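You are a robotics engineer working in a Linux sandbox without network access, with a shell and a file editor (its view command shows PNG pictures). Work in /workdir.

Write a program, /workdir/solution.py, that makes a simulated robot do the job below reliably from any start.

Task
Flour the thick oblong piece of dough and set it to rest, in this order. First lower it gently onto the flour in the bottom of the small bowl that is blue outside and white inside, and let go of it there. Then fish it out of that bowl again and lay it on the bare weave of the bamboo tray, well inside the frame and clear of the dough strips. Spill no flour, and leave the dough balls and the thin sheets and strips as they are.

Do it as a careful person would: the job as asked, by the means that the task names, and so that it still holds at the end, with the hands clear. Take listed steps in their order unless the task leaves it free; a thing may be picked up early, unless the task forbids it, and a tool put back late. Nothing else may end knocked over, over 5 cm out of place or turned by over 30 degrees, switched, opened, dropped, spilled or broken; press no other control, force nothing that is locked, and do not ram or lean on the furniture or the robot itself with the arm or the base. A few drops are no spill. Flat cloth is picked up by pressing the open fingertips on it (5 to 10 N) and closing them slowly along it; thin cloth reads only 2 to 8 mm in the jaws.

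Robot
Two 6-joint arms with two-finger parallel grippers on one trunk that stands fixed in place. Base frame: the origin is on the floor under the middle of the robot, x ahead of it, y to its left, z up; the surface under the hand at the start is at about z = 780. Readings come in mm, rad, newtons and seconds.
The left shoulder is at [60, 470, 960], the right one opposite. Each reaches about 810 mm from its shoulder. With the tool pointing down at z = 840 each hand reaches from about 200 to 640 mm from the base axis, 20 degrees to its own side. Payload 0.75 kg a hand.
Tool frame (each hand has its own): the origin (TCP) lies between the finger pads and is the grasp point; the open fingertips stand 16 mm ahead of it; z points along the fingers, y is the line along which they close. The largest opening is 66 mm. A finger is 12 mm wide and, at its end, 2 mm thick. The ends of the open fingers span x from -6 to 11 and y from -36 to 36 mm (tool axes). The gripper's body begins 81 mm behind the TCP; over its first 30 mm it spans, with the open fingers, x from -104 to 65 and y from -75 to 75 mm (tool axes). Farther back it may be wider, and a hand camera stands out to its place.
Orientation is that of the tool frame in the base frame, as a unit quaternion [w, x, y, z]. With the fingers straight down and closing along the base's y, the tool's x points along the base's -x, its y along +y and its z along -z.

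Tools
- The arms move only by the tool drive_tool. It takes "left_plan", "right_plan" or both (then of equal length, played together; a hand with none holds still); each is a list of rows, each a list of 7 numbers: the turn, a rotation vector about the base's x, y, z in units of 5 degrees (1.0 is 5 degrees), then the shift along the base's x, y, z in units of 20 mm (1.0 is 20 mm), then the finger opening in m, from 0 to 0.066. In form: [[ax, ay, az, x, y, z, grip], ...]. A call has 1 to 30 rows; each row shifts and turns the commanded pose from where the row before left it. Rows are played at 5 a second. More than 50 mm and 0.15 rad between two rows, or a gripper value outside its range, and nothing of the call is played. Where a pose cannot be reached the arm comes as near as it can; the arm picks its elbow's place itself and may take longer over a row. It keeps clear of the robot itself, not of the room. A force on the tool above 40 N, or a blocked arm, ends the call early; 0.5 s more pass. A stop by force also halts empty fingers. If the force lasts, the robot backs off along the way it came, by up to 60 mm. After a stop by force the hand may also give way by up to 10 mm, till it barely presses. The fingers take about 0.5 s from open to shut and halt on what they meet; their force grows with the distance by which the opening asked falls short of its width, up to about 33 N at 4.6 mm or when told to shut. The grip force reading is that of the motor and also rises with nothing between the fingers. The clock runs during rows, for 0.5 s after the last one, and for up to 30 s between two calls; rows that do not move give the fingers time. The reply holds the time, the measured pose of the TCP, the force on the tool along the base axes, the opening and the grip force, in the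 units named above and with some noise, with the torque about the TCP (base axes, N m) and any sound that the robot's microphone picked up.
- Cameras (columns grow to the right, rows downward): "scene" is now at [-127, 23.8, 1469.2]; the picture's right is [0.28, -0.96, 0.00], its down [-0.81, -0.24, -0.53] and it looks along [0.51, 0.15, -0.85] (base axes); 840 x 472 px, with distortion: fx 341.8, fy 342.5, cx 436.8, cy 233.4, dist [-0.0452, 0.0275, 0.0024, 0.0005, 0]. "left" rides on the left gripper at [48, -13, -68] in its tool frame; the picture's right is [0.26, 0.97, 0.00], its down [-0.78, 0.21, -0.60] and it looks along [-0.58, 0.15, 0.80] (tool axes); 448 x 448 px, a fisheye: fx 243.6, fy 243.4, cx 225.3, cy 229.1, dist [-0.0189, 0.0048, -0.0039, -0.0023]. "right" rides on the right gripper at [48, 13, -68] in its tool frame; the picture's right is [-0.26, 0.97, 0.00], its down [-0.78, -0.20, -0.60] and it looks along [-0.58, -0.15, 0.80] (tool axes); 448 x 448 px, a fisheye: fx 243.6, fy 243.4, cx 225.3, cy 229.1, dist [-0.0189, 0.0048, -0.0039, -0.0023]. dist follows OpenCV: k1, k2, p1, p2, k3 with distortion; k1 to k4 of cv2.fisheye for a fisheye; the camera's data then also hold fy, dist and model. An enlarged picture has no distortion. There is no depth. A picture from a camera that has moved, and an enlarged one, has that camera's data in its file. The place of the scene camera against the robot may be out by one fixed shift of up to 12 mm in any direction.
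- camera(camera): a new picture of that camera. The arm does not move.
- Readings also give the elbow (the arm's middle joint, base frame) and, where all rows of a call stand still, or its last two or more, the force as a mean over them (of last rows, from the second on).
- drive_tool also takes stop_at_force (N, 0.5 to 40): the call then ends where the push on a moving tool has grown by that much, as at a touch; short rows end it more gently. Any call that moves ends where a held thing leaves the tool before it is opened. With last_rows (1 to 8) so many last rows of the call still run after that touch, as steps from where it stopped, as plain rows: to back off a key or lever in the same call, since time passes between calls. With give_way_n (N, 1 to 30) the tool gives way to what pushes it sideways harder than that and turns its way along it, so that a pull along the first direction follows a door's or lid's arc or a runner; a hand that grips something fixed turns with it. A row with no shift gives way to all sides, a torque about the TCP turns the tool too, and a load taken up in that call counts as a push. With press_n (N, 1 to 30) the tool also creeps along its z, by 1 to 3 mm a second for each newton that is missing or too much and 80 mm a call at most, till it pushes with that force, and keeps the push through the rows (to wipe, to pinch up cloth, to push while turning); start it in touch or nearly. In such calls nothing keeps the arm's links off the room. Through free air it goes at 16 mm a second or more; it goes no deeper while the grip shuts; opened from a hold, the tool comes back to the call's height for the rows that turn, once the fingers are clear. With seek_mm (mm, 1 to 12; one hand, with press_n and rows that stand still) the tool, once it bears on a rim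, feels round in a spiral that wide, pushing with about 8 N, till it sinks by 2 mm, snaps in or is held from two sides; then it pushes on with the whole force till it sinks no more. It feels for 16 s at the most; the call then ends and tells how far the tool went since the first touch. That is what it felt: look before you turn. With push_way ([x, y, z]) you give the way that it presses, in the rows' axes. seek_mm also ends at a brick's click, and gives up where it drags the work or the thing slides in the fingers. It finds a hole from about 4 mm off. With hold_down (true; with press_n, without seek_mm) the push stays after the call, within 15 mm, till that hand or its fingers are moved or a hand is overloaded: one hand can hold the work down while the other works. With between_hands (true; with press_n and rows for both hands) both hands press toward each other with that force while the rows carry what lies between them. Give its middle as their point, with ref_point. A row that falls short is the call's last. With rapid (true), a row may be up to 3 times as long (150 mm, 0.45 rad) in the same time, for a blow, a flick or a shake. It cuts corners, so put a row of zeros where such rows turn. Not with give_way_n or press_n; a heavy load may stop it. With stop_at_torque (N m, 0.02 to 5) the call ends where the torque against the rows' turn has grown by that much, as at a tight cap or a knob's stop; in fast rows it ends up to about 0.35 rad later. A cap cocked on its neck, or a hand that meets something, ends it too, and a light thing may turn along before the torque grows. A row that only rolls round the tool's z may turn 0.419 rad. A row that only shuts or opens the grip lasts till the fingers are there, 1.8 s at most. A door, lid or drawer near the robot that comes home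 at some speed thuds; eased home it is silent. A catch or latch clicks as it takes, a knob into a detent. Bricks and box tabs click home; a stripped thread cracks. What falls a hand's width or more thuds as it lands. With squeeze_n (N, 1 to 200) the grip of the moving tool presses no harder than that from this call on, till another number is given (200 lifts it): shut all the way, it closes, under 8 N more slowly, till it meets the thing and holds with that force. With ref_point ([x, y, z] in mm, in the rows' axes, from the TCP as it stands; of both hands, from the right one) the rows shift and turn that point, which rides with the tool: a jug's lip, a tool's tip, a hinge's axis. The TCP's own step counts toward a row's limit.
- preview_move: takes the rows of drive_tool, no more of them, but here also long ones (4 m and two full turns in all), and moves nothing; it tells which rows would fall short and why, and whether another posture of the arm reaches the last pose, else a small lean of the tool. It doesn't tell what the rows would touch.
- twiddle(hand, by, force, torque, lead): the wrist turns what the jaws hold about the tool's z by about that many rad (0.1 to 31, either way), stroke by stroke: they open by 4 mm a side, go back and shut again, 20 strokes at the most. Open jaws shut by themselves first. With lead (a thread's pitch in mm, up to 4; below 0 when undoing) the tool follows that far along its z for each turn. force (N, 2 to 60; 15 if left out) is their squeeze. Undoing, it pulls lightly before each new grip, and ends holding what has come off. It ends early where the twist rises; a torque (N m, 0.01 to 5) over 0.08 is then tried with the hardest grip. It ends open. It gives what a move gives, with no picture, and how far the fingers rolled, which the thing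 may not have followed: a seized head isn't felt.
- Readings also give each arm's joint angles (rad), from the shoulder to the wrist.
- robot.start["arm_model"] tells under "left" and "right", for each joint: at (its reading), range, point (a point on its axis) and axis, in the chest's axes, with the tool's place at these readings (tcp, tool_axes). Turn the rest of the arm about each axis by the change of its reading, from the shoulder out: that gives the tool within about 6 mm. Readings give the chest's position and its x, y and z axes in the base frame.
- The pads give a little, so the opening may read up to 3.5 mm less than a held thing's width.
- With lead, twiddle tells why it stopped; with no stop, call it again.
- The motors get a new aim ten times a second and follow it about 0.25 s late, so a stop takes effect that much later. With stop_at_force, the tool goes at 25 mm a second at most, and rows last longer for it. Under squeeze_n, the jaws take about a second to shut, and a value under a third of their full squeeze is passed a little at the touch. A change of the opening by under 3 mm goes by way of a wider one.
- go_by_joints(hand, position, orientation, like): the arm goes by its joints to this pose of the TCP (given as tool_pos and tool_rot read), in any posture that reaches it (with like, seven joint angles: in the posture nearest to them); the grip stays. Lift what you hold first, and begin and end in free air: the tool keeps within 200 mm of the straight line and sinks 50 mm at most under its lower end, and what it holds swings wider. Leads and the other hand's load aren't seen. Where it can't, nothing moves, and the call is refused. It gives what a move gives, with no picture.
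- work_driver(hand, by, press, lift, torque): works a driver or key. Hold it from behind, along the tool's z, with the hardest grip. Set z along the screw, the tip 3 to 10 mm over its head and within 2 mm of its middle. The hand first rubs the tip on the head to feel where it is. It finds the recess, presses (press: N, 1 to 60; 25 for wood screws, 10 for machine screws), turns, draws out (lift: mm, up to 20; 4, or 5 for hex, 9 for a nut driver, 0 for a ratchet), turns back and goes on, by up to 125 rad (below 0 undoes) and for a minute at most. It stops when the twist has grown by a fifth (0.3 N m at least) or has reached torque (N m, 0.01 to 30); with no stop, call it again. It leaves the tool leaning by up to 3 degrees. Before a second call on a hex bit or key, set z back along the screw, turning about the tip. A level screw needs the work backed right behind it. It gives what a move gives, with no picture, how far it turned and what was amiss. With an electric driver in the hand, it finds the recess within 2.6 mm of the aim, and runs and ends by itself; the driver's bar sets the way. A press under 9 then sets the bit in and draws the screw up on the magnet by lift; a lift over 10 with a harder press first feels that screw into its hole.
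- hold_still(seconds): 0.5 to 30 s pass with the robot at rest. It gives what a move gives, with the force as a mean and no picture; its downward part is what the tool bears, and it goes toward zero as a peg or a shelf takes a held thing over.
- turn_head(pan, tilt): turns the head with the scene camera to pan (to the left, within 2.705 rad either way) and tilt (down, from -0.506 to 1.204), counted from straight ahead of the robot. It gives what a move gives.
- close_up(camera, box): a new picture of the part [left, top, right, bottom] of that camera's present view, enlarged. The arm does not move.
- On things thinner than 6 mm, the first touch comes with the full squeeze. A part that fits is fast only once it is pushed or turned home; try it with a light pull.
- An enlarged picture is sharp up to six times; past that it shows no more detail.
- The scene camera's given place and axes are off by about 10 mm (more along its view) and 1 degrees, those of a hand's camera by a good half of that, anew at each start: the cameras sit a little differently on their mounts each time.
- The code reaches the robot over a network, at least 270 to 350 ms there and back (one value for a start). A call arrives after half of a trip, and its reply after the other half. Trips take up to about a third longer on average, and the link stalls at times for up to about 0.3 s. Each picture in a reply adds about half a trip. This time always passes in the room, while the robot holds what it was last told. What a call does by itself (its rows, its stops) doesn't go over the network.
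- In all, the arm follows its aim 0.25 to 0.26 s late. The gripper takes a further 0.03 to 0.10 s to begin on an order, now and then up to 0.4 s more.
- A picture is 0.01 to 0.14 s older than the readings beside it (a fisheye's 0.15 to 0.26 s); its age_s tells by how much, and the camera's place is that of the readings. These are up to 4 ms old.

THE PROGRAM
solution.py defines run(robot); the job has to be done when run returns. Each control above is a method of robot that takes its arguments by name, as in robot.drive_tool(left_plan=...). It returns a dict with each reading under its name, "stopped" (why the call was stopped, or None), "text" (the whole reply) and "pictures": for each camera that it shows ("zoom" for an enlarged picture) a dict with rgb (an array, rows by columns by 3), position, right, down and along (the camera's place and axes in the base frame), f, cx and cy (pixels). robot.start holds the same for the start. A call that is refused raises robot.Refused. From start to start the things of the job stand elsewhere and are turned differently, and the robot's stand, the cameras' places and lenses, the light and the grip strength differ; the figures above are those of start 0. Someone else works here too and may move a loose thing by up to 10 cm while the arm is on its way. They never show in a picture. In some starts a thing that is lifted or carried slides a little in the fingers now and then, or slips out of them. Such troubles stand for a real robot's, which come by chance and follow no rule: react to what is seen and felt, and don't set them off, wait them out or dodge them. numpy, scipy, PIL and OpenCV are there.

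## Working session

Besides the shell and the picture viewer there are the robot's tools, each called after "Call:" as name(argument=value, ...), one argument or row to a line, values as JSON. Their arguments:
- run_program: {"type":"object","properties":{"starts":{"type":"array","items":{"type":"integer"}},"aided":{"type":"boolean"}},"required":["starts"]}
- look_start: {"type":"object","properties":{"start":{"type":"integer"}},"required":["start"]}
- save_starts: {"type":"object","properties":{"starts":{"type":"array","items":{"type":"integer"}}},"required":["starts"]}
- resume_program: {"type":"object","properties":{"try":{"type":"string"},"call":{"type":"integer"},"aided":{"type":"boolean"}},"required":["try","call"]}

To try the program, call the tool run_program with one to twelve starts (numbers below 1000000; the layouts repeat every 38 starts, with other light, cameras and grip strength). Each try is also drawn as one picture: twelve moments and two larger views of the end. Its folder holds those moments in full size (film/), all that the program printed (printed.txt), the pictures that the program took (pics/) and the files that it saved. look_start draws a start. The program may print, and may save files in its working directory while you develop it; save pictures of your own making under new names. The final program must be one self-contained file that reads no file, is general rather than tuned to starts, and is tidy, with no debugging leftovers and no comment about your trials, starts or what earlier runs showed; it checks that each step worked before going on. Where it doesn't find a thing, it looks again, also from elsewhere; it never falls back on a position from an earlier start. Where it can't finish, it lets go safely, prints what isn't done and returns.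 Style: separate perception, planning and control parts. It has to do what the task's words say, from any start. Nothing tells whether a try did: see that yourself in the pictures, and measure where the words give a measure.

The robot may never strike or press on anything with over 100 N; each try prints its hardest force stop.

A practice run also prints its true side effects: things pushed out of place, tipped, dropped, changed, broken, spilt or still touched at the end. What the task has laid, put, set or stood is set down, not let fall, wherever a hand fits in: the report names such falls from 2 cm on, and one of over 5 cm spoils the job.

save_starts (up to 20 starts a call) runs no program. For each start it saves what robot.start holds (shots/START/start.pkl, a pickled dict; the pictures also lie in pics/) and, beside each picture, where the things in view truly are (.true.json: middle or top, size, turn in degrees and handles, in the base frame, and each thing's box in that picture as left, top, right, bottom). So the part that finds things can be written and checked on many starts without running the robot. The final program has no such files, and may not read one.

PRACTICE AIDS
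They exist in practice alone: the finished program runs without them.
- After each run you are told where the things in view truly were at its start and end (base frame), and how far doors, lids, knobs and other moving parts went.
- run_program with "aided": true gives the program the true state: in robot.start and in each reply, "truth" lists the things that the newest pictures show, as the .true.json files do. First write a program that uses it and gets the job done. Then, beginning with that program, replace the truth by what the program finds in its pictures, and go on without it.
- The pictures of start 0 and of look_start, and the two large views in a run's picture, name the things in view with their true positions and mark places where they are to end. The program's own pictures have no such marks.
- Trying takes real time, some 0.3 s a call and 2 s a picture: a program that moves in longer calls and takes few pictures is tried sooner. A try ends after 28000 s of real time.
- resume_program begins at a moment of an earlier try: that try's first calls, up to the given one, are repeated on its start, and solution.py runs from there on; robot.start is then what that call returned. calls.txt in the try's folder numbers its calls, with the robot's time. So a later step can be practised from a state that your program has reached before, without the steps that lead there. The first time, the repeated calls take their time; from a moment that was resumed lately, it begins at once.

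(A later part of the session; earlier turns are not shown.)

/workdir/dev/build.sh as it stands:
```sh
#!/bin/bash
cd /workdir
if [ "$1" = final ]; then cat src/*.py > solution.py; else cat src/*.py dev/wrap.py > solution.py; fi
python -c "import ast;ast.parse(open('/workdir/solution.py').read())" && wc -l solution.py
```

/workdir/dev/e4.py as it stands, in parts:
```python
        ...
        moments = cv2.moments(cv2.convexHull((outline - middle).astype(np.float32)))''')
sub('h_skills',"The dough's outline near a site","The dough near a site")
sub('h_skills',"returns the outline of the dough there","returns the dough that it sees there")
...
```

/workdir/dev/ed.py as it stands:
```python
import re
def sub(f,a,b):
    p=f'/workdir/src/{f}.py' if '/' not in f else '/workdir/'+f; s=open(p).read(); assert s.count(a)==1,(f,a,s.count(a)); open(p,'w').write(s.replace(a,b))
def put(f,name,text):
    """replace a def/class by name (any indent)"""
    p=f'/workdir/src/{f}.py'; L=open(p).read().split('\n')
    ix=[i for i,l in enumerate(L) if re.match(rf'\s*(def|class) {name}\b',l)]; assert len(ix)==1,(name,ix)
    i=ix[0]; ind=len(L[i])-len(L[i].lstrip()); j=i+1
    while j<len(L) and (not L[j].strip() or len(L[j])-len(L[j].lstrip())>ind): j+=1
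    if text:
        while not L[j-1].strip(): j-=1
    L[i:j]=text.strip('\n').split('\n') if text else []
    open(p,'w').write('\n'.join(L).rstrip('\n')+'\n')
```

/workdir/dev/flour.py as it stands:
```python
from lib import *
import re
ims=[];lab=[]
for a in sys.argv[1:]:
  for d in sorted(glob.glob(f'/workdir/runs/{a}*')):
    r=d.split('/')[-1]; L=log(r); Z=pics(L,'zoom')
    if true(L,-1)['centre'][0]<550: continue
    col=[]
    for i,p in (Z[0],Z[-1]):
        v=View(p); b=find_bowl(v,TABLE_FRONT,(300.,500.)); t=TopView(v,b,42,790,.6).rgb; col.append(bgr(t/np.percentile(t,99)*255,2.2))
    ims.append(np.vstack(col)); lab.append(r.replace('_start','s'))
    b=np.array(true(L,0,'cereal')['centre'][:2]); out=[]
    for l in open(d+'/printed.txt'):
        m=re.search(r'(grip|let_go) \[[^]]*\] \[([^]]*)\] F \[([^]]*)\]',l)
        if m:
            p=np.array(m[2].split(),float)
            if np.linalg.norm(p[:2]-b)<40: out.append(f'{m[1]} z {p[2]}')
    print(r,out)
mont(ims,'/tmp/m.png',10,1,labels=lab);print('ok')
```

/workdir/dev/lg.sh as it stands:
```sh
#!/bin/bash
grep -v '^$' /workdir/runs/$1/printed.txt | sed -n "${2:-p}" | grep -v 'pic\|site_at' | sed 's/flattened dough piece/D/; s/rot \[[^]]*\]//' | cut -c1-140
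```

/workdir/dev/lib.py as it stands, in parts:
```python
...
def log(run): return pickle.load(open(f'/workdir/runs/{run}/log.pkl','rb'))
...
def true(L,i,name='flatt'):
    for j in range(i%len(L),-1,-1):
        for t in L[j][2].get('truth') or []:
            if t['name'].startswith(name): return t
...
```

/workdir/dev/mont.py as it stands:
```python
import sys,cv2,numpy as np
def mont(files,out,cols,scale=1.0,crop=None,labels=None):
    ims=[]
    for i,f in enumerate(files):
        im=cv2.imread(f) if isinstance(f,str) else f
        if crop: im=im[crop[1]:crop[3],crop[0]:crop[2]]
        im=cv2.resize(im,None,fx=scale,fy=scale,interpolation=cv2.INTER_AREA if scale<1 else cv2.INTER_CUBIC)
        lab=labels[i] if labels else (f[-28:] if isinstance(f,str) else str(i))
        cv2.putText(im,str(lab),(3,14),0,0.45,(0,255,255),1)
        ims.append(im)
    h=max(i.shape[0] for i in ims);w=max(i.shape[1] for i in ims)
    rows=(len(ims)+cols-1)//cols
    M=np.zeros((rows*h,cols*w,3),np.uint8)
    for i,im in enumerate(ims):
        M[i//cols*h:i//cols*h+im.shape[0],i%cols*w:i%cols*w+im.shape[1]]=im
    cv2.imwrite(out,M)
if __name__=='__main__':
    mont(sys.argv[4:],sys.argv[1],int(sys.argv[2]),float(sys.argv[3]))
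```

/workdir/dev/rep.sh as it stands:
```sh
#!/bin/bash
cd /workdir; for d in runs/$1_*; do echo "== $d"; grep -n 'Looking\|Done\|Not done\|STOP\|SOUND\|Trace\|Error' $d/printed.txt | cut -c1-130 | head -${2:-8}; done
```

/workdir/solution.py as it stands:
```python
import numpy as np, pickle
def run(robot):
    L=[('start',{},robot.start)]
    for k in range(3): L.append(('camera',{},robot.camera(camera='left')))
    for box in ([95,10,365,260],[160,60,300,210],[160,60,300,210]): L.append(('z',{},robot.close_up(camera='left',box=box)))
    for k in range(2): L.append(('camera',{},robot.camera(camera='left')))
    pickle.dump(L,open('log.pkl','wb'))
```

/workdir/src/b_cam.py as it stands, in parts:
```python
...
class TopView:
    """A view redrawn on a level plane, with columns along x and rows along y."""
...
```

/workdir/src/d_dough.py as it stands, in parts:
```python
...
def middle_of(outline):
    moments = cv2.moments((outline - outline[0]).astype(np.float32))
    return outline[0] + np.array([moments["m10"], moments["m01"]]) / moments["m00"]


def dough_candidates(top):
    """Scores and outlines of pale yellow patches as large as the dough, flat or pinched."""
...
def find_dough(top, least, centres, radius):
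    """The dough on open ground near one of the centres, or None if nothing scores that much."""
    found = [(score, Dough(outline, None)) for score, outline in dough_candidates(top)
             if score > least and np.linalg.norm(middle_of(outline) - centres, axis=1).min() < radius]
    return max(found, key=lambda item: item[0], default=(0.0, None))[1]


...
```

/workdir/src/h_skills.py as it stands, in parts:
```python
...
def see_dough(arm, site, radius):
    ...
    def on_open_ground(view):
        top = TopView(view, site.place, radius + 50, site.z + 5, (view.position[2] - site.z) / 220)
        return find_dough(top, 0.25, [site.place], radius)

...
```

View /tmp/m.png

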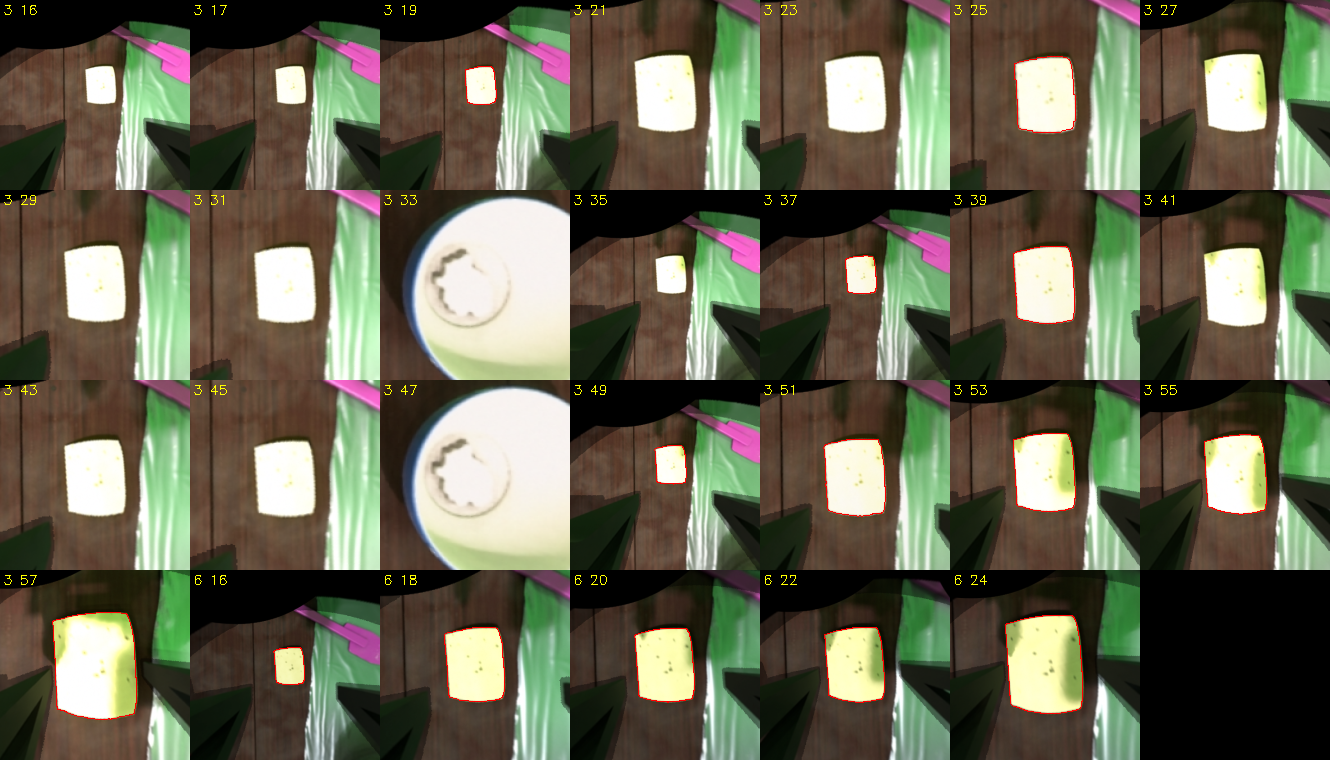

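```bash
cd /workdir/dev; cat > t15.py <<'E'
# dough candidates on logged top views: true vs best other
from lib import *
import lib
from multiprocessing import Pool
def one(d):
    r=d.split('/')[-1]; L=log(r); out=[]
    for i,t,k,res in pickle.load(open(d+'/tops.pkl','rb')):
        if isinstance(k,str): continue
        top=TopView.__new__(TopView); top.__dict__.update(t); top.rgb=top.rgb.astype(np.float32)
        tr=np.array(true(L,i)['centre'][:2]); c=[(s,middle_of(o)) for s,o in dough_candidates(top)]
        g=max([s for s,m in c if np.linalg.norm(m-tr)<45],default=0); o=max([(s,tuple(m.round())) for s,m in c if np.linalg.norm(m-tr)>=45],default=None)
        out.append(f"{'H' if t['step']==2 else ''}{i}:{g:.2f}"+(f'!{o[0]:.2f}@{o[1][0]:.0f},{o[1][1]:.0f}' if o and o[0]>.2 else ''))
    return r+' '+' '.join(out)
with Pool(4) as P: print('\n'.join(P.map(one,[d for a in sys.argv[1:] for d in sorted(glob.glob(f'/workdir/runs/{a}*'))])))
E
python t15.py 019 021; ./build.sh; python mock.py "none slipbowl"
```

```text
019_start0 H5:0.83!0.59@862,-60 16:0.81!0.22@560,-2 18:0.81 20:0.79 22:0.78 24:0.76 H46:0.81!0.60@862,-60 57:0.77 59:0.77 61:0.75 63:0.73 H122:0.69!0.60@889,6
019_start1 H5:0.82!0.57@887,119 16:0.82 18:0.81 20:0.80 22:0.79!0.31@498,-249 24:0.76 H87:0.67!0.58@910,-29
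019_start19 H5:0.83!0.59@956,23 16:0.82 18:0.81 20:0.80 22:0.79 24:0.78 H76:0.81!0.60@935,78 H85:0.81!0.60@935,78 H94:0.81!0.60@944,-74 H103:0.81!0.60@935,78 H112:0.81!0.60@935,78 H121:0.81!0.60@935,78 H130:0.81!0.60@935,78 H139:0.81!0.60@935,78 H148:0.81!0.60@944,-74 H157:0.81!0.60@935,78 H166:0.81!0.60@935,78 H175:0.81!0.60@935,78
019_start3 H5:0.82!0.60@896,-27 H16:0.82!0.60@896,-27 H27:0.82!0.60@896,-27 H38:0.82!0.60@896,-27 H49:0.82!0.60@896,-27 H60:0.82!0.60@896,-27 H71:0.82!0.60@896,-27 H82:0.82!0.60@896,-27 H93:0.82!0.60@896,-27 H104:0.82!0.60@896,-27 H115:0.82!0.60@896,-27
019_start5 
019_start8 H5:0.80!0.55@954,-18 16:0.79!0.22@593,-27 18:0.79 20:0.77 22:0.76 24:0.75 H88:0.66!0.55@975,-31
021_start19 H5:0.83!0.59@945,76 16:0.82 18:0.81 20:0.80 22:0.79 24:0.76 27:0.76 30:0.72 H79:0.81!0.59@935,74 90:0.77!0.30@425,-133 92:0.77 94:0.76 96:0.75 H120:0.67!0.59@935,74
021_start3 H5:0.82!0.59@897,-27 16:0.79!0.22@550,-20 17:0.79!0.22@550,-20 19:0.79!0.22@554,-22 21:0.79 23:0.79 25:0.79 27:0.78 29:0.79 31:0.78 H33:0.82!0.59@897,-27 35:0.79!0.21@552,-22 37:0.79!0.21@554,-22 39:0.79 41:0.78 43:0.79 45:0.79 H47:0.82!0.59@897,-27 49:0.79!0.21@554,-22 51:0.79 53:0.78 55:0.77 57:0.75 H77:0.81!0.60@897,-27 88:0.79!0.31@120,-30 90:0.79 92:0.78 94:0.78
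021_start4 H5:0.82!0.58@951,-54 16:0.82 18:0.82 20:0.80 22:0.78 24:0.77 H92:0.67!0.58@892,118
021_start5 H5:0.83!0.61@946,128 16:0.80!0.21@605,-31 17:0.79!0.21@605,-31 19:0.80!0.25@576,-345 21:0.80!0.28@542,-163 23:0.79!0.35@551,-250 25:0.79 27:0.80 29:0.78!0.41@551,-254 31:0.71!0.24@536,-253 34:0.73!0.24@529,-256 H95:0.69!0.61@940,118
021_start6 H5:0.82!0.60@878,-96 16:0.80!0.22@559,-42 18:0.81 20:0.79 22:0.77 24:0.76 H46:0.81!0.60@878,-96 57:0.79 59:0.78 61:0.77 63:0.75
021_start7 H5:0.82!0.58@910,30 16:0.82 18:0.81 20:0.79 22:0.78 24:0.75 27:0.75 H96:0.64!0.59@891,41
1304 solution.py## none
  picked right [0.3 0.4 3. ]
  released at [300.  89. 799.] fall 10 bowl off 1
  picked left [-0.1  1.2 16.6]
  released at [625. 378. 774.] fall -15 bowl off 434
Done: the floured dough rests on the tray's bare weave. | 80 | calls
## slipbowl
  picked right [0.2 0.2 3. ]
  EVENT slipbowl
  released at [300.  90. 870.] fall 82 bowl off 0
  picked left [-0.4  0.6 14.6]
  released at [300.  89. 787.] fall -2 bowl off 1
  picked left [-0.1  0.9 16.6]
  released at [625. 379. 775.] fall -14 bowl off 435
Looking again, since the right hand has lost the dough. | Done: the floured dough rests on the tray's bare weave. | 98 | calls
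```

```bash
cd /workdir/dev; python - <<'E'
from ed import *
sub('h_skills','find_dough(top, 0.25,','find_dough(top, 0.33,')
E
./build.sh
```

```text
1304 solution.py
```

Call:
run_program(
  starts=[3,6,7,10,11,24],
  aided=true,
)

```text
start 3: the program ran to its end; ended at 200 s after 116 calls; force stops 0; side effects: spilled 4 ml or g; something was spilt; picture: runs/030_start3/film.png
truly, at the start (base frame, mm): flattened dough piece middle [427.0, -215.0, 784.0]; cereal bowl middle [303.0, 143.0, 814.0], turned -30.0 degrees; bamboo tray middle [680.0, 440.0, 796.0], turned -95.0 degrees; floury dough bowl middle [608.0, 58.0, 827.0], turned -90.0 degrees; dough lump middle [616.0, 74.0, 827.0]; purple spatula middle [522.0, -296.0, 784.0], turned -151.0 degrees
truly, at the end (base frame, mm): flattened dough piece middle [627.0, 450.0, 797.0]; cereal bowl middle [303.0, 143.0, 814.0], turned -30.0 degrees; bamboo tray middle [680.0, 440.0, 796.0], turned -95.0 degrees; pasta machine crank middle [503.0, -495.0, 871.0], turned to -0.0 degrees (shut 0.0, open 360.0); left wide noodle roller middle [563.0, -599.0, 887.0], turned to 0.0 degrees (shut 0.0, open 360.0); right wide noodle roller middle [562.0, -616.0, 887.0], turned to 0.0 degrees (shut 0.0, open 360.0); left fine noodle roller middle [561.0, -635.0, 887.0], turned to 0.0 degrees (shut 0.0, open 360.0); plain roller middle [566.0, -548.0, 880.0], turned to -0.0 degrees (shut 0.0, open 360.0); right fine noodle roller middle [560.0, -652.0, 887.0], turned to 0.0 degrees (shut 0.0, open 360.0); thickness dial middle [668.0, -536.0, 880.0], turned to 45.0 degrees (shut 0.0, open 270.0)
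truly, parts that move: pasta machine crank turns from 0 (shut) to 360 (open) degrees: -0 at the start, -0 to -0 on the way, -0 at the end; right wide noodle roller turns from 0 (shut) to 360 (open) degrees: 0 at the start, 0 to 0 on the way, 0 at the end; plain roller turns from 0 (shut) to 360 (open) degrees: -0 at the start, -0 to -0 on the way, -0 at the end; right fine noodle roller turns from 0 (shut) to 360 (open) degrees: 0 at the start, 0 to 0 on the way, 0 at the end; thickness dial turns from 0 (shut) to 270 (open) degrees: 45 at the start, 45 to 45 on the way, 45 at the end; left wide noodle roller turns from 0 (shut) to 360 (open) degrees: 0 at the start, 0 to 0 on the way, 0 at the end; left fine noodle roller turns from 0 (shut) to 360 (open) degrees: 0 at the start, 0 to 0 on the way, 0 at the end

start 6: the program ran to its end; ended at 210 s after 123 calls; force stops 0; side effects: something was spilt; picture: runs/030_start6/film.png
truly, at the start (base frame, mm): flattened dough piece middle [427.0, -215.0, 784.0]; cereal bowl middle [328.0, 155.0, 814.0], turned 115.0 degrees; bamboo tray middle [730.0, 422.0, 796.0], turned -90.0 degrees; floury dough bowl middle [608.0, 58.0, 827.0], turned -90.0 degrees; dough lump middle [616.0, 74.0, 827.0]; purple spatula middle [522.0, -296.0, 784.0], turned -151.0 degrees
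truly, at the end (base frame, mm): flattened dough piece middle [658.0, 441.0, 797.0]; cereal bowl middle [328.0, 155.0, 814.0], turned 115.0 degrees; bamboo tray middle [730.0, 422.0, 796.0], turned -90.0 degrees; pasta machine crank middle [503.0, -495.0, 871.0], turned to -0.0 degrees (shut 0.0, open 360.0); left wide noodle roller middle [563.0, -600.0, 887.0], turned to 0.0 degrees (shut 0.0, open 360.0); right wide noodle roller middle [562.0, -617.0, 887.0], turned to 0.0 degrees (shut 0.0, open 360.0); plain roller middle [566.0, -548.0, 880.0], turned to -0.0 degrees (shut 0.0, open 360.0); left fine noodle roller middle [561.0, -635.0, 887.0], turned to 0.0 degrees (shut 0.0, open 360.0); right fine noodle roller middle [560.0, -652.0, 887.0], turned to 0.0 degrees (shut 0.0, open 360.0); thickness dial middle [668.0, -536.0, 880.0], turned to 45.0 degrees (shut 0.0, open 270.0)
truly, parts that move: pasta machine crank turns from 0 (shut) to 360 (open) degrees: -0 at the start, -0 to -0 on the way, -0 at the end; right wide noodle roller turns from 0 (shut) to 360 (open) degrees: 0 at the start, 0 to 0 on the way, 0 at the end; plain roller turns from 0 (shut) to 360 (open) degrees: -0 at the start, -0 to -0 on the way, -0 at the end; right fine noodle roller turns from 0 (shut) to 360 (open) degrees: 0 at the start, 0 to 0 on the way, 0 at the end; thickness dial turns from 0 (shut) to 270 (open) degrees: 45 at the start, 45 to 45 on the way, 45 at the end; left wide noodle roller turns from 0 (shut) to 360 (open) degrees: 0 at the start, 0 to 0 on the way, 0 at the end; left fine noodle roller turns from 0 (shut) to 360 (open) degrees: 0 at the start, 0 to 0 on the way, 0 at the end

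start 7: the program ran to its end; ended at 160 s after 94 calls; force stops 0; side effects: none; picture: runs/030_start7/film.png
truly, at the start (base frame, mm): flattened dough piece middle [427.0, -165.0, 784.0]; cereal bowl middle [304.0, 57.0, 814.0], turned -105.0 degrees; bamboo tray middle [730.0, 473.0, 796.0], turned -90.0 degrees; floury dough bowl middle [608.0, 108.0, 827.0], turned -90.0 degrees; dough lump middle [616.0, 124.0, 827.0]; purple spatula middle [522.0, -246.0, 784.0], turned -151.0 degrees
truly, at the end (base frame, mm): flattened dough piece middle [645.0, 516.0, 798.0]; cereal bowl middle [304.0, 57.0, 814.0], turned -104.0 degrees; bamboo tray middle [730.0, 472.0, 796.0], turned -90.0 degrees; pasta machine crank middle [503.0, -445.0, 871.0], turned to -0.0 degrees (shut 0.0, open 360.0); right wide noodle roller middle [562.0, -566.0, 887.0], turned to 0.0 degrees (shut 0.0, open 360.0); left fine noodle roller middle [561.0, -585.0, 887.0], turned to 0.0 degrees (shut 0.0, open 360.0); left wide noodle roller middle [563.0, -549.0, 887.0], turned to 0.0 degrees (shut 0.0, open 360.0); right fine noodle roller middle [560.0, -602.0, 887.0], turned to 0.0 degrees (shut 0.0, open 360.0); plain roller middle [566.0, -498.0, 880.0], turned to -0.0 degrees (shut 0.0, open 360.0); thickness dial middle [668.0, -486.0, 880.0], turned to 45.0 degrees (shut 0.0, open 270.0)
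truly, parts that move: pasta machine crank turns from 0 (shut) to 360 (open) degrees: -0 at the start, -0 to -0 on the way, -0 at the end; right wide noodle roller turns from 0 (shut) to 360 (open) degrees: 0 at the start, 0 to 0 on the way, 0 at the end; right fine noodle roller turns from 0 (shut) to 360 (open) degrees: 0 at the start, 0 to 0 on the way, 0 at the end; plain roller turns from 0 (shut) to 360 (open) degrees: -0 at the start, -0 to -0 on the way, -0 at the end; thickness dial turns from 0 (shut) to 270 (open) degrees: 45 at the start, 45 to 45 on the way, 45 at the end; left wide noodle roller turns from 0 (shut) to 360 (open) degrees: 0 at the start, 0 to 0 on the way, 0 at the end; left fine noodle roller turns from 0 (shut) to 360 (open) degrees: 0 at the start, 0 to 0 on the way, 0 at the end

start 10: the program ran to its end; ended at 155 s after 94 calls; force stops 0; side effects: none; picture: runs/030_start10/film.png
truly, at the start (base frame, mm): flattened dough piece middle [427.0, -215.0, 784.0]; cereal bowl middle [350.0, -80.0, 814.0], turned -52.0 degrees; bamboo tray middle [730.0, 423.0, 796.0], turned -90.0 degrees; floury dough bowl middle [608.0, 58.0, 827.0], turned -90.0 degrees; dough lump middle [616.0, 74.0, 827.0]
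truly, at the end (base frame, mm): flattened dough piece middle [651.0, 479.0, 798.0]; cereal bowl middle [350.0, -80.0, 814.0], turned -52.0 degrees; bamboo tray middle [730.0, 423.0, 796.0], turned -90.0 degrees; pasta machine crank middle [503.0, -495.0, 871.0], turned to -0.0 degrees (shut 0.0, open 360.0); left wide noodle roller middle [563.0, -599.0, 887.0], turned to 0.0 degrees (shut 0.0, open 360.0); right wide noodle roller middle [562.0, -616.0, 887.0], turned to 0.0 degrees (shut 0.0, open 360.0); left fine noodle roller middle [561.0, -635.0, 887.0], turned to 0.0 degrees (shut 0.0, open 360.0); plain roller middle [566.0, -548.0, 880.0], turned to -0.0 degrees (shut 0.0, open 360.0); right fine noodle roller middle [560.0, -652.0, 887.0], turned to 0.0 degrees (shut 0.0, open 360.0); thickness dial middle [668.0, -536.0, 880.0], turned to 45.0 degrees (shut 0.0, open 270.0)
truly, parts that move: pasta machine crank turns from 0 (shut) to 360 (open) degrees: -0 at the start, -0 to -0 on the way, -0 at the end; left wide noodle roller turns from 0 (shut) to 360 (open) degrees: 0 at the start, 0 to 0 on the way, 0 at the end; right wide noodle roller turns from 0 (shut) to 360 (open) degrees: 0 at the start, 0 to 0 on the way, 0 at the end; left fine noodle roller turns from 0 (shut) to 360 (open) degrees: 0 at the start, 0 to 0 on the way, 0 at the end; plain roller turns from 0 (shut) to 360 (open) degrees: -0 at the start, -0 to -0 on the way, -0 at the end; right fine noodle roller turns from 0 (shut) to 360 (open) degrees: 0 at the start, 0 to 0 on the way, 0 at the end; thickness dial turns from 0 (shut) to 270 (open) degrees: 45 at the start, 45 to 45 on the way, 45 at the end

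start 11: the program ran to its end; ended at 157 s after 95 calls; force stops 0; side effects: none; picture: runs/030_start11/film.png
truly, at the start (base frame, mm): flattened dough piece middle [427.0, -265.0, 784.0]; cereal bowl middle [324.0, 48.0, 814.0], turned -136.0 degrees; bamboo tray middle [743.0, 414.0, 796.0], turned 89.0 degrees; floury dough bowl middle [608.0, 8.0, 827.0], turned -90.0 degrees; dough lump middle [616.0, 24.0, 827.0]; purple spatula middle [522.0, -346.0, 784.0], turned -151.0 degrees
truly, at the end (base frame, mm): flattened dough piece middle [626.0, 356.0, 799.0]; cereal bowl middle [324.0, 48.0, 814.0], turned -136.0 degrees; bamboo tray middle [743.0, 414.0, 796.0], turned 89.0 degrees; pasta machine crank middle [503.0, -545.0, 871.0], turned to -0.0 degrees (shut 0.0, open 360.0); plain roller middle [566.0, -598.0, 880.0], turned to -0.0 degrees (shut 0.0, open 360.0); left wide noodle roller middle [563.0, -650.0, 887.0], turned to 0.0 degrees (shut 0.0, open 360.0); right wide noodle roller middle [562.0, -667.0, 887.0], turned to 0.0 degrees (shut 0.0, open 360.0); left fine noodle roller middle [561.0, -685.0, 887.0], turned to 0.0 degrees (shut 0.0, open 360.0); right fine noodle roller middle [560.0, -702.0, 887.0], turned to 0.0 degrees (shut 0.0, open 360.0); thickness dial middle [668.0, -586.0, 880.0], turned to 45.0 degrees (shut 0.0, open 270.0); rested dough strip middle [608.0, 519.0, 791.0], its own corners [[682.0, 504.0, 790.0], [682.0, 530.0, 790.0], [533.0, 534.0, 790.0], [533.0, 508.0, 790.0]], 100% lying open; rested dough strip middle [620.0, 557.0, 791.0], its own corners [[702.0, 537.0, 791.0], [703.0, 566.0, 791.0], [537.0, 576.0, 790.0], [536.0, 547.0, 791.0]], 100% lying open; purple spatula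 middle [522.0, -346.0, 784.0], turned -151.0 degrees; rested dough strip middle [622.0, 481.0, 791.0], its own corners [[711.0, 465.0, 790.0], [710.0, 495.0, 791.0], [533.0, 496.0, 791.0], [534.0, 465.0, 791.0]], 100% lying open; rested dough strip middle [610.0, 443.0, 791.0], its own corners [[689.0, 426.0, 790.0], [689.0, 453.0, 791.0], [532.0, 460.0, 791.0], [531.0, 433.0, 791.0]], 100% lying open
truly, parts that move: pasta machine crank turns from 0 (shut) to 360 (open) degrees: -0 at the start, -0 to -0 on the way, -0 at the end; plain roller turns from 0 (shut) to 360 (open) degrees: -0 at the start, -0 to -0 on the way, -0 at the end; left wide noodle roller turns from 0 (shut) to 360 (open) degrees: 0 at the start, 0 to 0 on the way, 0 at the end; right wide noodle roller turns from 0 (shut) to 360 (open) degrees: 0 at the start, 0 to 0 on the way, 0 at the end; left fine noodle roller turns from 0 (shut) to 360 (open) degrees: 0 at the start, 0 to 0 on the way, 0 at the end; right fine noodle roller turns from 0 (shut) to 360 (open) degrees: 0 at the start, 0 to 0 on the way, 0 at the end; thickness dial turns from 0 (shut) to 270 (open) degrees: 45 at the start, 45 to 45 on the way, 45 at the end

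start 24: the program ran to its end; ended at 197 s after 122 calls; force stops 0; side effects: none; picture: runs/030_start24/film.png
truly, at the start (base frame, mm): flattened dough piece middle [427.0, -215.0, 784.0]; cereal bowl middle [376.0, 146.0, 814.0], turned -96.0 degrees; bamboo tray middle [730.0, 422.0, 796.0], turned -90.0 degrees; floury dough bowl middle [608.0, 58.0, 827.0], turned -90.0 degrees; dough lump middle [616.0, 74.0, 827.0]; purple spatula middle [522.0, -296.0, 784.0], turned -151.0 degrees
truly, at the end (base frame, mm): flattened dough piece middle [680.0, 481.0, 800.0]; cereal bowl middle [376.0, 146.0, 814.0], turned -96.0 degrees; bamboo tray middle [730.0, 422.0, 796.0], turned -90.0 degrees; pasta machine crank middle [503.0, -495.0, 871.0], turned to -0.0 degrees (shut 0.0, open 360.0); left wide noodle roller middle [563.0, -600.0, 887.0], turned to 0.0 degrees (shut 0.0, open 360.0); right wide noodle roller middle [562.0, -617.0, 887.0], turned to 0.0 degrees (shut 0.0, open 360.0); plain roller middle [566.0, -548.0, 880.0], turned to -0.0 degrees (shut 0.0, open 360.0); left fine noodle roller middle [561.0, -635.0, 887.0], turned to 0.0 degrees (shut 0.0, open 360.0); right fine noodle roller middle [560.0, -652.0, 887.0], turned to 0.0 degrees (shut 0.0, open 360.0); thickness dial middle [668.0, -536.0, 880.0], turned to 45.0 degrees (shut 0.0, open 270.0)
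truly, parts that move: pasta machine crank turns from 0 (shut) to 360 (open) degrees: -0 at the start, -0 to -0 on the way, -0 at the end; plain roller turns from 0 (shut) to 360 (open) degrees: -0 at the start, -0 to -0 on the way, -0 at the end; thickness dial turns from 0 (shut) to 270 (open) degrees: 45 at the start, 45 to 45 on the way, 45 at the end; right wide noodle roller turns from 0 (shut) to 360 (open) degrees: 0 at the start, 0 to 0 on the way, 0 at the end; right fine noodle roller turns from 0 (shut) to 360 (open) degrees: 0 at the start, 0 to 0 on the way, 0 at the end; left wide noodle roller turns from 0 (shut) to 360 (open) degrees: 0 at the start, 0 to 0 on the way, 0 at the end; left fine noodle roller turns from 0 (shut) to 360 (open) degrees: 0 at the start, 0 to 0 on the way, 0 at the end
```

```bash
cd /workdir/dev; ./rep.sh 030; for s in 3 6 24; do echo == $s; ./lg.sh 030_start$s | grep -B1 'grip\|let_go' | grep -v '^--' | cut -c1-110; done; python flour.py 030
```

```text
== runs/030_start10
42:   STOP stopped in row 12 (right hand): the held thing left the tool; the commanded pose is now th
146:Done: the floured dough rests on the tray's bare weave.
== runs/030_start11
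45:   STOP stopped in row 12 (right hand): the held thing left the tool; the commanded pose is now th
148:Done: the floured dough rests on the tray's bare weave.
== runs/030_start24
191:Done: the floured dough rests on the tray's bare weave.
== runs/030_start3
173:   STOP stopped in row 1 (left hand): the held thing left the tool; the commanded pose is now the 
186:Done: the floured dough rests on the tray's bare weave.
== runs/030_start6
107:   STOP stopped in row 3 (left hand): the held thing left the tool; the commanded pose is now the 
158:   STOP stopped in row 2 (left hand): the held thing left the tool; the commanded pose is now the 
189:Done: the floured dough rests on the tray's bare weave.
== runs/030_start7
113:   STOP stopped in row 2 (left hand): the held thing left the tool; the commanded pose is now the 
146:Done: the floured dough rests on the tray's bare weave.
== 3
      TRUE D [424.0, -215.0, 789.0] 806.0
[29] t49 grip [] [ 425.9 -210.5  784.2] F [3. 4. 7.] gap 9.1 4.6
      TRUE D [307.0, -59.0, 788.0] 806.0
[40] t70 let_go [66.] [320.2 -58.8 783.7] F [ 2. -3.  6.] gap 65.1 0.0
      TRUE D [309.0, -60.0, 789.0] 811.0
[66] t116 grip [] [308.  -58.2 781.4] F [-10.  23.   1.] gap 3.3 12.9
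      TRUE D [305.0, 142.0, 804.0] 827.0
[82] t140 let_go [40.] [304.4 141.3 802.5] F [-1.  2. -1.] gap 40.2 0.1
      TRUE D [303.0, 141.0, 803.0] 825.0
[99] t168 grip [] [301.5 138.1 802.6] F [ 0. -1.  5.] gap 3.0 11.0
      TRUE D [627.0, 450.0, 797.0] 823.0
[112] t191 let_go [66.] [625.9 476.1 794.8] F [-9.  0. -1.] gap 66.2 0.0
== 6
      TRUE D [426.0, -215.0, 789.0] 807.0
[33] t56 grip [] [ 426.9 -206.3  778.3] F [1. 1. 9.] gap 4.8 4.3
      TRUE D [308.0, -74.0, 789.0] 811.0
[42] t76 let_go [66.] [305.9 -64.5 780.8] F [3. 4. 5.] gap 65.7 0.0
[70] t119 sink [-2.2] [307.8 -69.5 778.9] F [-8. 17.  6.] gap 39.3 0.1
[72] t123 grip [] [310.  -69.4 778.7] F [-8. 19.  4.] gap 3.0 12.8
      TRUE D [331.0, 154.0, 805.0] 827.0
[89] t148 let_go [40.] [331.5 157.9 799.5] F [ 2. -0.  4.] gap 39.5 0.0
[103] t172 sink [2.] [332.3 154.4 803.8] F [ 4. -3.  5.] gap 39.6 0.0
[105] t176 grip [] [331.7 155.9 801.2] F [2. 0. 3.] gap 2.6 13.8
      TRUE D [660.0, 443.0, 797.0] 822.0
[119] t201 let_go [66.] [662.  468.5 792.7] F [10.  2.  8.] gap 65.6 0.0
== 24
      TRUE D [423.0, -215.0, 789.0] 806.0
[37] t57 grip [] [ 424.3 -214.   780.7] F [1. 0. 9.] gap 6.0 3.8
[45] t73 sink [2.] [309.2 -73.2 782.7] F [2. 4. 6.] gap 6.1 3.9
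[46] t77 let_go [66.] [309.8 -73.8 782.3] F [2. 2. 0.] gap 65.9 0.0
      TRUE D [302.0, -75.0, 789.0] 809.0
[75] t121 grip [] [309.1 -69.  780.7] F [-13.  24.   7.] gap 7.1 2.7
[91] t142 sink [2.] [383.9 151.2 801.4] F [ 1. -1.  5.] gap 4.0 3.3
[92] t144 let_go [40.] [383.  152.2 798.3] F [-2.  2.  4.] gap 39.6 0.0
      TRUE D [376.0, 144.0, 805.0] 830.0
[109] t170 grip [] [380.3 150.6 800.1] F [ 4. -4.  3.] gap 2.7 13.1
      TRUE D [680.0, 481.0, 800.0] 826.0
[118] t189 let_go [66.] [681.1 479.8 798.2] F [11.  0.  0.] gap 65.9 0.0
030_start10 ['let_go z 801.0', 'grip z 798.1']
030_start11 ['let_go z 798.4', 'grip z 800.1']
030_start24 ['let_go z 798.3', 'grip z 800.1']
030_start3 ['let_go z 802.5', 'grip z 802.6']
030_start6 ['let_go z 799.5', 'grip z 801.2']
030_start7 ['let_go z 801.3', 'grip z 801.3']
ok
```

View /tmp/m.png

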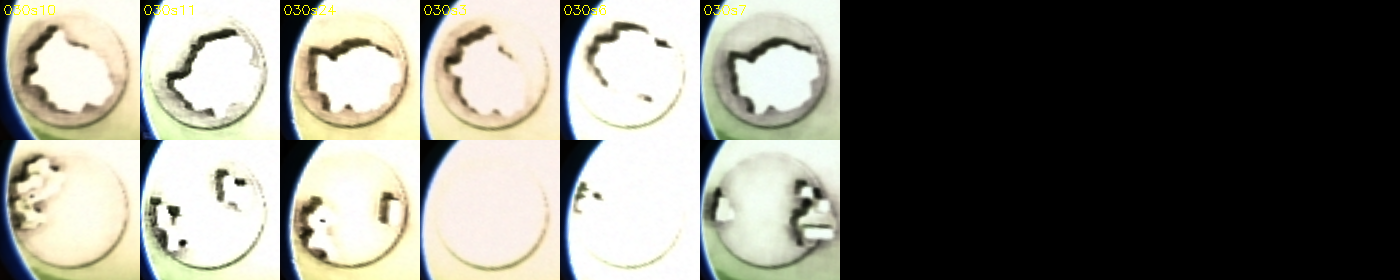

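View /workdir/runs/030_start3/film.png

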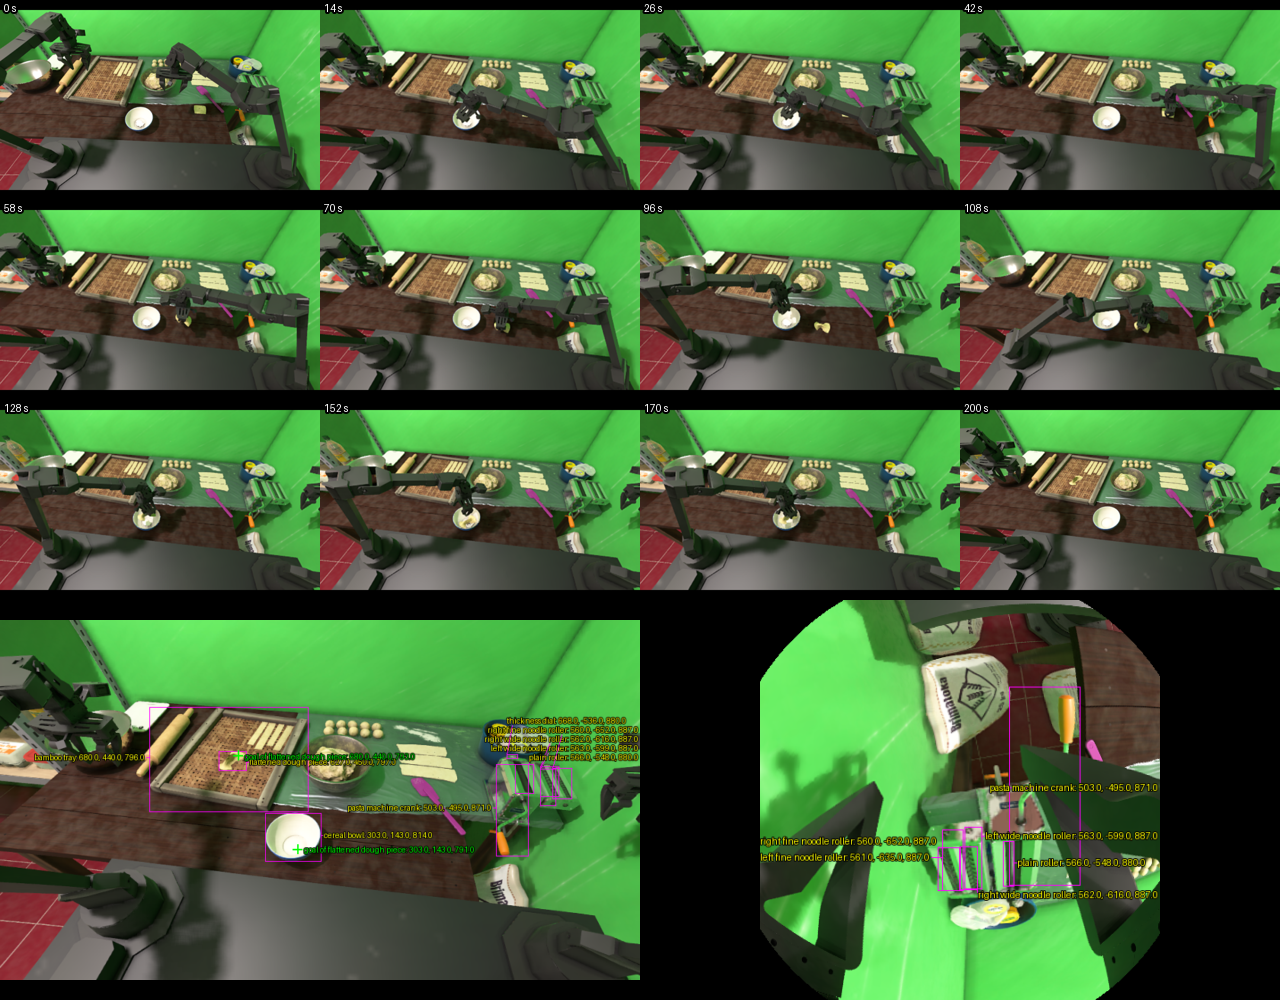

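```bash
cd /workdir/dev; for i in 2 3 4 5 6 7 8; do echo "#### x$i"; tail -n 22 x$i.py | cut -c1-220; done; ls -la x?.py; ls -ld ../runs/00* ../runs/01[0-8]* | awk '{print $8,$9}' | tr '\n' ' '
```

```text
#### x2
    x.go('left',[300,600,1050],DOWN)
    x.call('camera',camera='scene')
    R=RZ(90)@DOWN
    x.go('right',[d[0],d[1],900],R)
    x.zoom(d,60); x.zoom(b,80)
    x.call('camera',camera='right')
    x.go('right',[d[0],d[1],825],R,step=10)
    x.call('camera',camera='right')
    for g in (0.048,0.035,0.02):
        x.go('right',[d[0],d[1],785],R,step=5,g=0.066); x.dough()
        x.call('camera',camera='right')
        rows=[[0,0,0,0,0,0,float(v)] for v in np.arange(0.062,g-0.001,-0.004)]+[[0,0,0,0,0,0,g]]*0
        x.g['right']=rows[-1][-1]
        x.call('drive_tool',right_plan=rows); x.show('right'); x.dough()
        x.call('camera',camera='right')
        x.go('right',[d[0],d[1],850],R,step=8); x.dough()
        x.call('camera',camera='right'); x.zoom(d+[0,0,40],60)
        x.call('hold_still',seconds=4); x.show('right'); x.dough()
        x.go('right',[d[0],d[1],790],R,step=8); x.dough()
        x.go('right',[d[0],d[1],790],R,g=0.066); x.dough()
        x.go('right',[d[0],d[1],860],R,step=10); x.dough()
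        x.call('camera',camera='right'); x.zoom(d,60); x.dough()
#### x3
SQ=5.0;G=0.028
def main(x):
    d=np.array([427,-265,784.]);R=RZ(90)@DOWN
    x.cmd['right']=(np.array([427,-265,785.]),R)
    x.call('camera',camera='scene')
    x.go('right',[d[0],d[1],797],R)
    x.go('right',[d[0],d[1],797],R,g=G,squeeze_n=SQ); x.dough()
    x.call('hold_still',seconds=1); x.show('right'); x.dough()
    x.call('camera',camera='right')
    r=x.go('right',[d[0],d[1],850],R,step=8); x.dough()
    if r['stopped']: return
    x.call('camera',camera='right'); x.zoom(d+[0,0,40],60)
    for i in range(3):
        x.call('hold_still',seconds=3); x.show('right'); x.dough()
    r=x.go('right',[d[0],d[1],790],R,step=8); x.dough()
    if r['stopped']: return
    x.go('right',[d[0],d[1],795],R,g=0.066); x.dough()
    x.go('right',[d[0],d[1],860],R,step=10); x.dough()
    x.call('camera',camera='right'); x.zoom(d,60); x.dough()
#### x4
def main(x):
    np.set_printoptions(precision=1)
    K={h:Kin(x.r,h) for h in('left','right')}
    goal={'left':(np.array([350,100,900.]),RZ(90)@DOWN),'right':(np.array([427,-265,900.]),RZ(-90)@DOWN)}
    qc={}
    for h in ('right','left'):
        p,R=goal[h]; q=Rot.from_matrix(R).as_quat()
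        r=x.call('go_by_joints',hand=h,position=p.tolist(),orientation=[q[3],*q[:3]],like=x.r[h+'_joint angles']); x.cmd[h]=goal[h]; x.show(h)
        qc[h]=K[h].ik(p,R,np.array(x.r[h+'_joint angles'])[K[h].use])
    print(r['text'][-300:])
    for d in [0,0,10,20,30,40,50,50,40,30,20,10,0,-10,-20,-30,-40,-40,-40,-30,-20,-10,0,10,20,120,0,-120,0]:
        k={}
        for h in K:
            p,R,_=K[h].fk(qc[h]+np.array([1,1,-1,1,1,1])*d/1000)
            k[h+'_plan']=[[float(v) for v in r] for r in x.rows(h,p,R,n=1 if 0<abs(d)<100 else 4)]
        r=x.robot.drive_tool(**k)
        print(d,r['t'],*[(np.array(r[h+'_joint angles'])[K[h].use]-qc[h])*1000*np.array([1,1,-1,1,1,1])-d for h in K],r['right_force'])
#### x5
    R=tool_axes(np.pi/2)
    Rr.tip([d[0]-50,d[1]-30,900],R); Rr.pic()
    for z in (880,840,810): Rr.tip([d[0],d[1],z],R,step=12); Rr.pic()
    Rr.tip([d[0],d[1],890],R,step=15); Rr.pic()
    for a in (Rr,L):
        b=np.array(x.truth('cereal bowl')['centre'])
        le=lean_for(a,b); h=bearing(b-a.kin.shoulder)+0.25
        R=tool_axes(h,le) if le>0 else tool_axes(np.pi/2); print('lean',np.degrees(le))
        u=direction(bearing(b-a.kin.shoulder))
        a.tip([*(b[:2]-70*u),910],R,step=25); a.pic()
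        for z in (890,860): a.tip([b[0],b[1],z],R,step=12); a.pic()
        x.zoom([b[0],b[1],900],80)
        for g in (46,26): a.tip([b[0],b[1],860],R,gap=g); a.pic()
        a.tip([b[0],b[1],820],R,step=10); a.pic()
        a.tip([b[0],b[1],900],R,step=12)
        if a is Rr: a.tip([330,-330,1000],R,gap=66)
    t=np.array(x.truth('bamboo tray')['centre'])
    L.tip([420,t[1]-40,900],tool_axes(np.pi/2),gap=66); L.pic()
    p=t+[-80,-20,0]; R=tool_axes(np.pi,-lean_for(L,p))
    for z in (890,830): L.tip([p[0],p[1],z],R,step=20); L.pic()
    L.tip([p[0],p[1],900],R)
    print('\n'*3000)
#### x6
def main(x):
    x.call('turn_head',pan=-0.4,tilt=0.6)
    x.go('left',[300,600,1050],DOWN)
    c=x.call('camera',camera='scene')['pictures']['scene']['position']
    P=np.array([380,-250,1080.]); los=(P-c)/np.linalg.norm(P-c)
    side=np.cross(UP,los); side/=np.linalg.norm(side); dn=np.cross(side,los); dn*=-np.sign(dn[2])
    z=(side*0.8+dn*0.6)
    for k in range(4):
        w=np.cross(z,los)
        xx=[los,w,-w,-los][k]
        R=np.array([xx,np.cross(z,xx),z]).T; q=Rot.from_matrix(R).as_quat(); p=P+40*z
        try: x.call('go_by_joints',hand='right',position=p.tolist(),orientation=[q[3],*q[:3]],like=x.r['right_joint angles'])
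        except Exception as e: print(e); continue
        x.cmd['right']=(p,R); x.show('right'); x.zoom(P,110)
    x.call('turn_head',pan=2.0,tilt=0.0)
    print('\n'*3000)
#### x7

def main(x):
    def d(rows,**k):
        r=x.call('drive_tool',right_plan=[[0,0,0,a/20,b/20,c/20,g/1000] for a,b,c,g in rows],**k); print(r['right_tool_pos'],r['right_force'],r['right_finger_gap'],r['right_finger_force'])
    def pic(z): x.call('camera',camera='right'); x.zoom([465,-200,z],55); x.dough()
    x.call('camera',camera='scene')
    G=0
    d([(0,0,0,float(g)) for g in np.linspace(62,30,9)]); d([(0,0,0,0)],squeeze_n=SQ); d([(0,0,0,0)]*3); pic(795)
    d([(0,0,4,G)]); d([(0,0,4,G)]); d([(0,0,4,G)]);
    d([(0,0,8,G)]*6); pic(830)
    d([(-20,20,0,G)]*3+[(20,-20,0,G)]*3); x.call('hold_still',seconds=8); d([(0,0,0,0)]); pic(830)
    d([(0,0,-10,G)]*5+[(0,0,-5,G)]*2); d([(0,0,0,g) for g in(25,32,40,50,60)],squeeze_n=200); d([(0,0,12,60)]*6); pic(790)
    print('\n'*3000)
#### x8

def main(x):
    def d(rows,**k):
        r=x.call('drive_tool',right_plan=[[0,0,0,a/20,b/20,c/20,g/1000] for a,b,c,g in rows],**k); print(r['right_tool_pos'],r['right_force'],r['right_finger_gap'],r['right_finger_force']); return r
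    def pic(z): x.call('camera',camera='right'); x.zoom([420,-255,z],60); x.dough()
    x.call('camera',camera='scene')
    d([(0,0,6,66)]); d([(0,0,0,G0)]*2); d([(0,0,-4,G0)]*2)
    for i in range(NS): d([(0,0,-2,G0)])
    pic(790)
    for k in range(3):
        g=x.r['right_finger_gap']
        if g<16: break
        d([(0,0,0,float(g)) for g in np.arange(g-3,12,-3)],squeeze_n=25)
    d([(0,0,0,2.5)]*2,squeeze_n=SQ); pic(795)
    G=2.5
    d([(0,0,4,G)]*3);
    d([(0,0,8,G)]*6); pic(830)
    d([(-20,20,0,G)]*3+[(20,-20,0,G)]*3); x.call('hold_still',seconds=8); d([(0,0,0,G)])
    d([(0,0,-10,G)]*4+[(0,0,-5,G)]*3); d([(0,0,0,g) for g in(10,15,20,25,32,40)],squeeze_n=200); d([(0,0,12,40)]*6); pic(790)
    print('\n'*3000)
-rw-r--r-- 1 agent agent 1440 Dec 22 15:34 x1.py
-rw-r--r-- 1 agent agent 1249 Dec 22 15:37 x2.py
-rw-r--r-- 1 agent agent  846 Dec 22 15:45 x3.py
-rw-r--r-- 1 agent agent 1012 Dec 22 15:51 x4.py
-rw-r--r-- 1 agent agent 1686 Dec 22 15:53 x5.py
-rw-r--r-- 1 agent agent  813 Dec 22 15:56 x6.py
-rw-r--r-- 1 agent agent  791 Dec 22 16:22 x7.py
-rw-r--r-- 1 agent agent  965 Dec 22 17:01 x8.py
-rw-r--r-- 1 agent agent  939 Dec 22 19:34 x9.py
15:33 ../runs/003_start19 15:36 ../runs/004_start2 15:41 ../runs/005_start2 15:42 ../runs/006_start2 15:45 ../runs/007_start2 15:46 ../runs/008_start2 15:52 ../runs/009_start2 15:52 ../runs/009_start9 15:55 ../runs/010_start0 15:55 ../runs/010_start14 15:55 ../runs/010_start19 15:55 ../runs/010_start2 15:55 ../runs/010_start28 15:55 ../runs/010_start8 15:57 ../runs/011_start14 16:13 ../runs/012_start2 16:13 ../runs/012_start28 16:13 ../runs/012_start8 16:17 ../runs/013_start2 16:17 ../runs/013_start28 16:18 ../runs/013_start8 16:20 ../runs/014_start8 16:24 ../runs/015_start8 16:34 ../runs/016_start14 16:34 ../runs/016_start2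 16:31 ../runs/016_start8 16:53 ../runs/017_start2 17:05 ../runs/018_start2 
```

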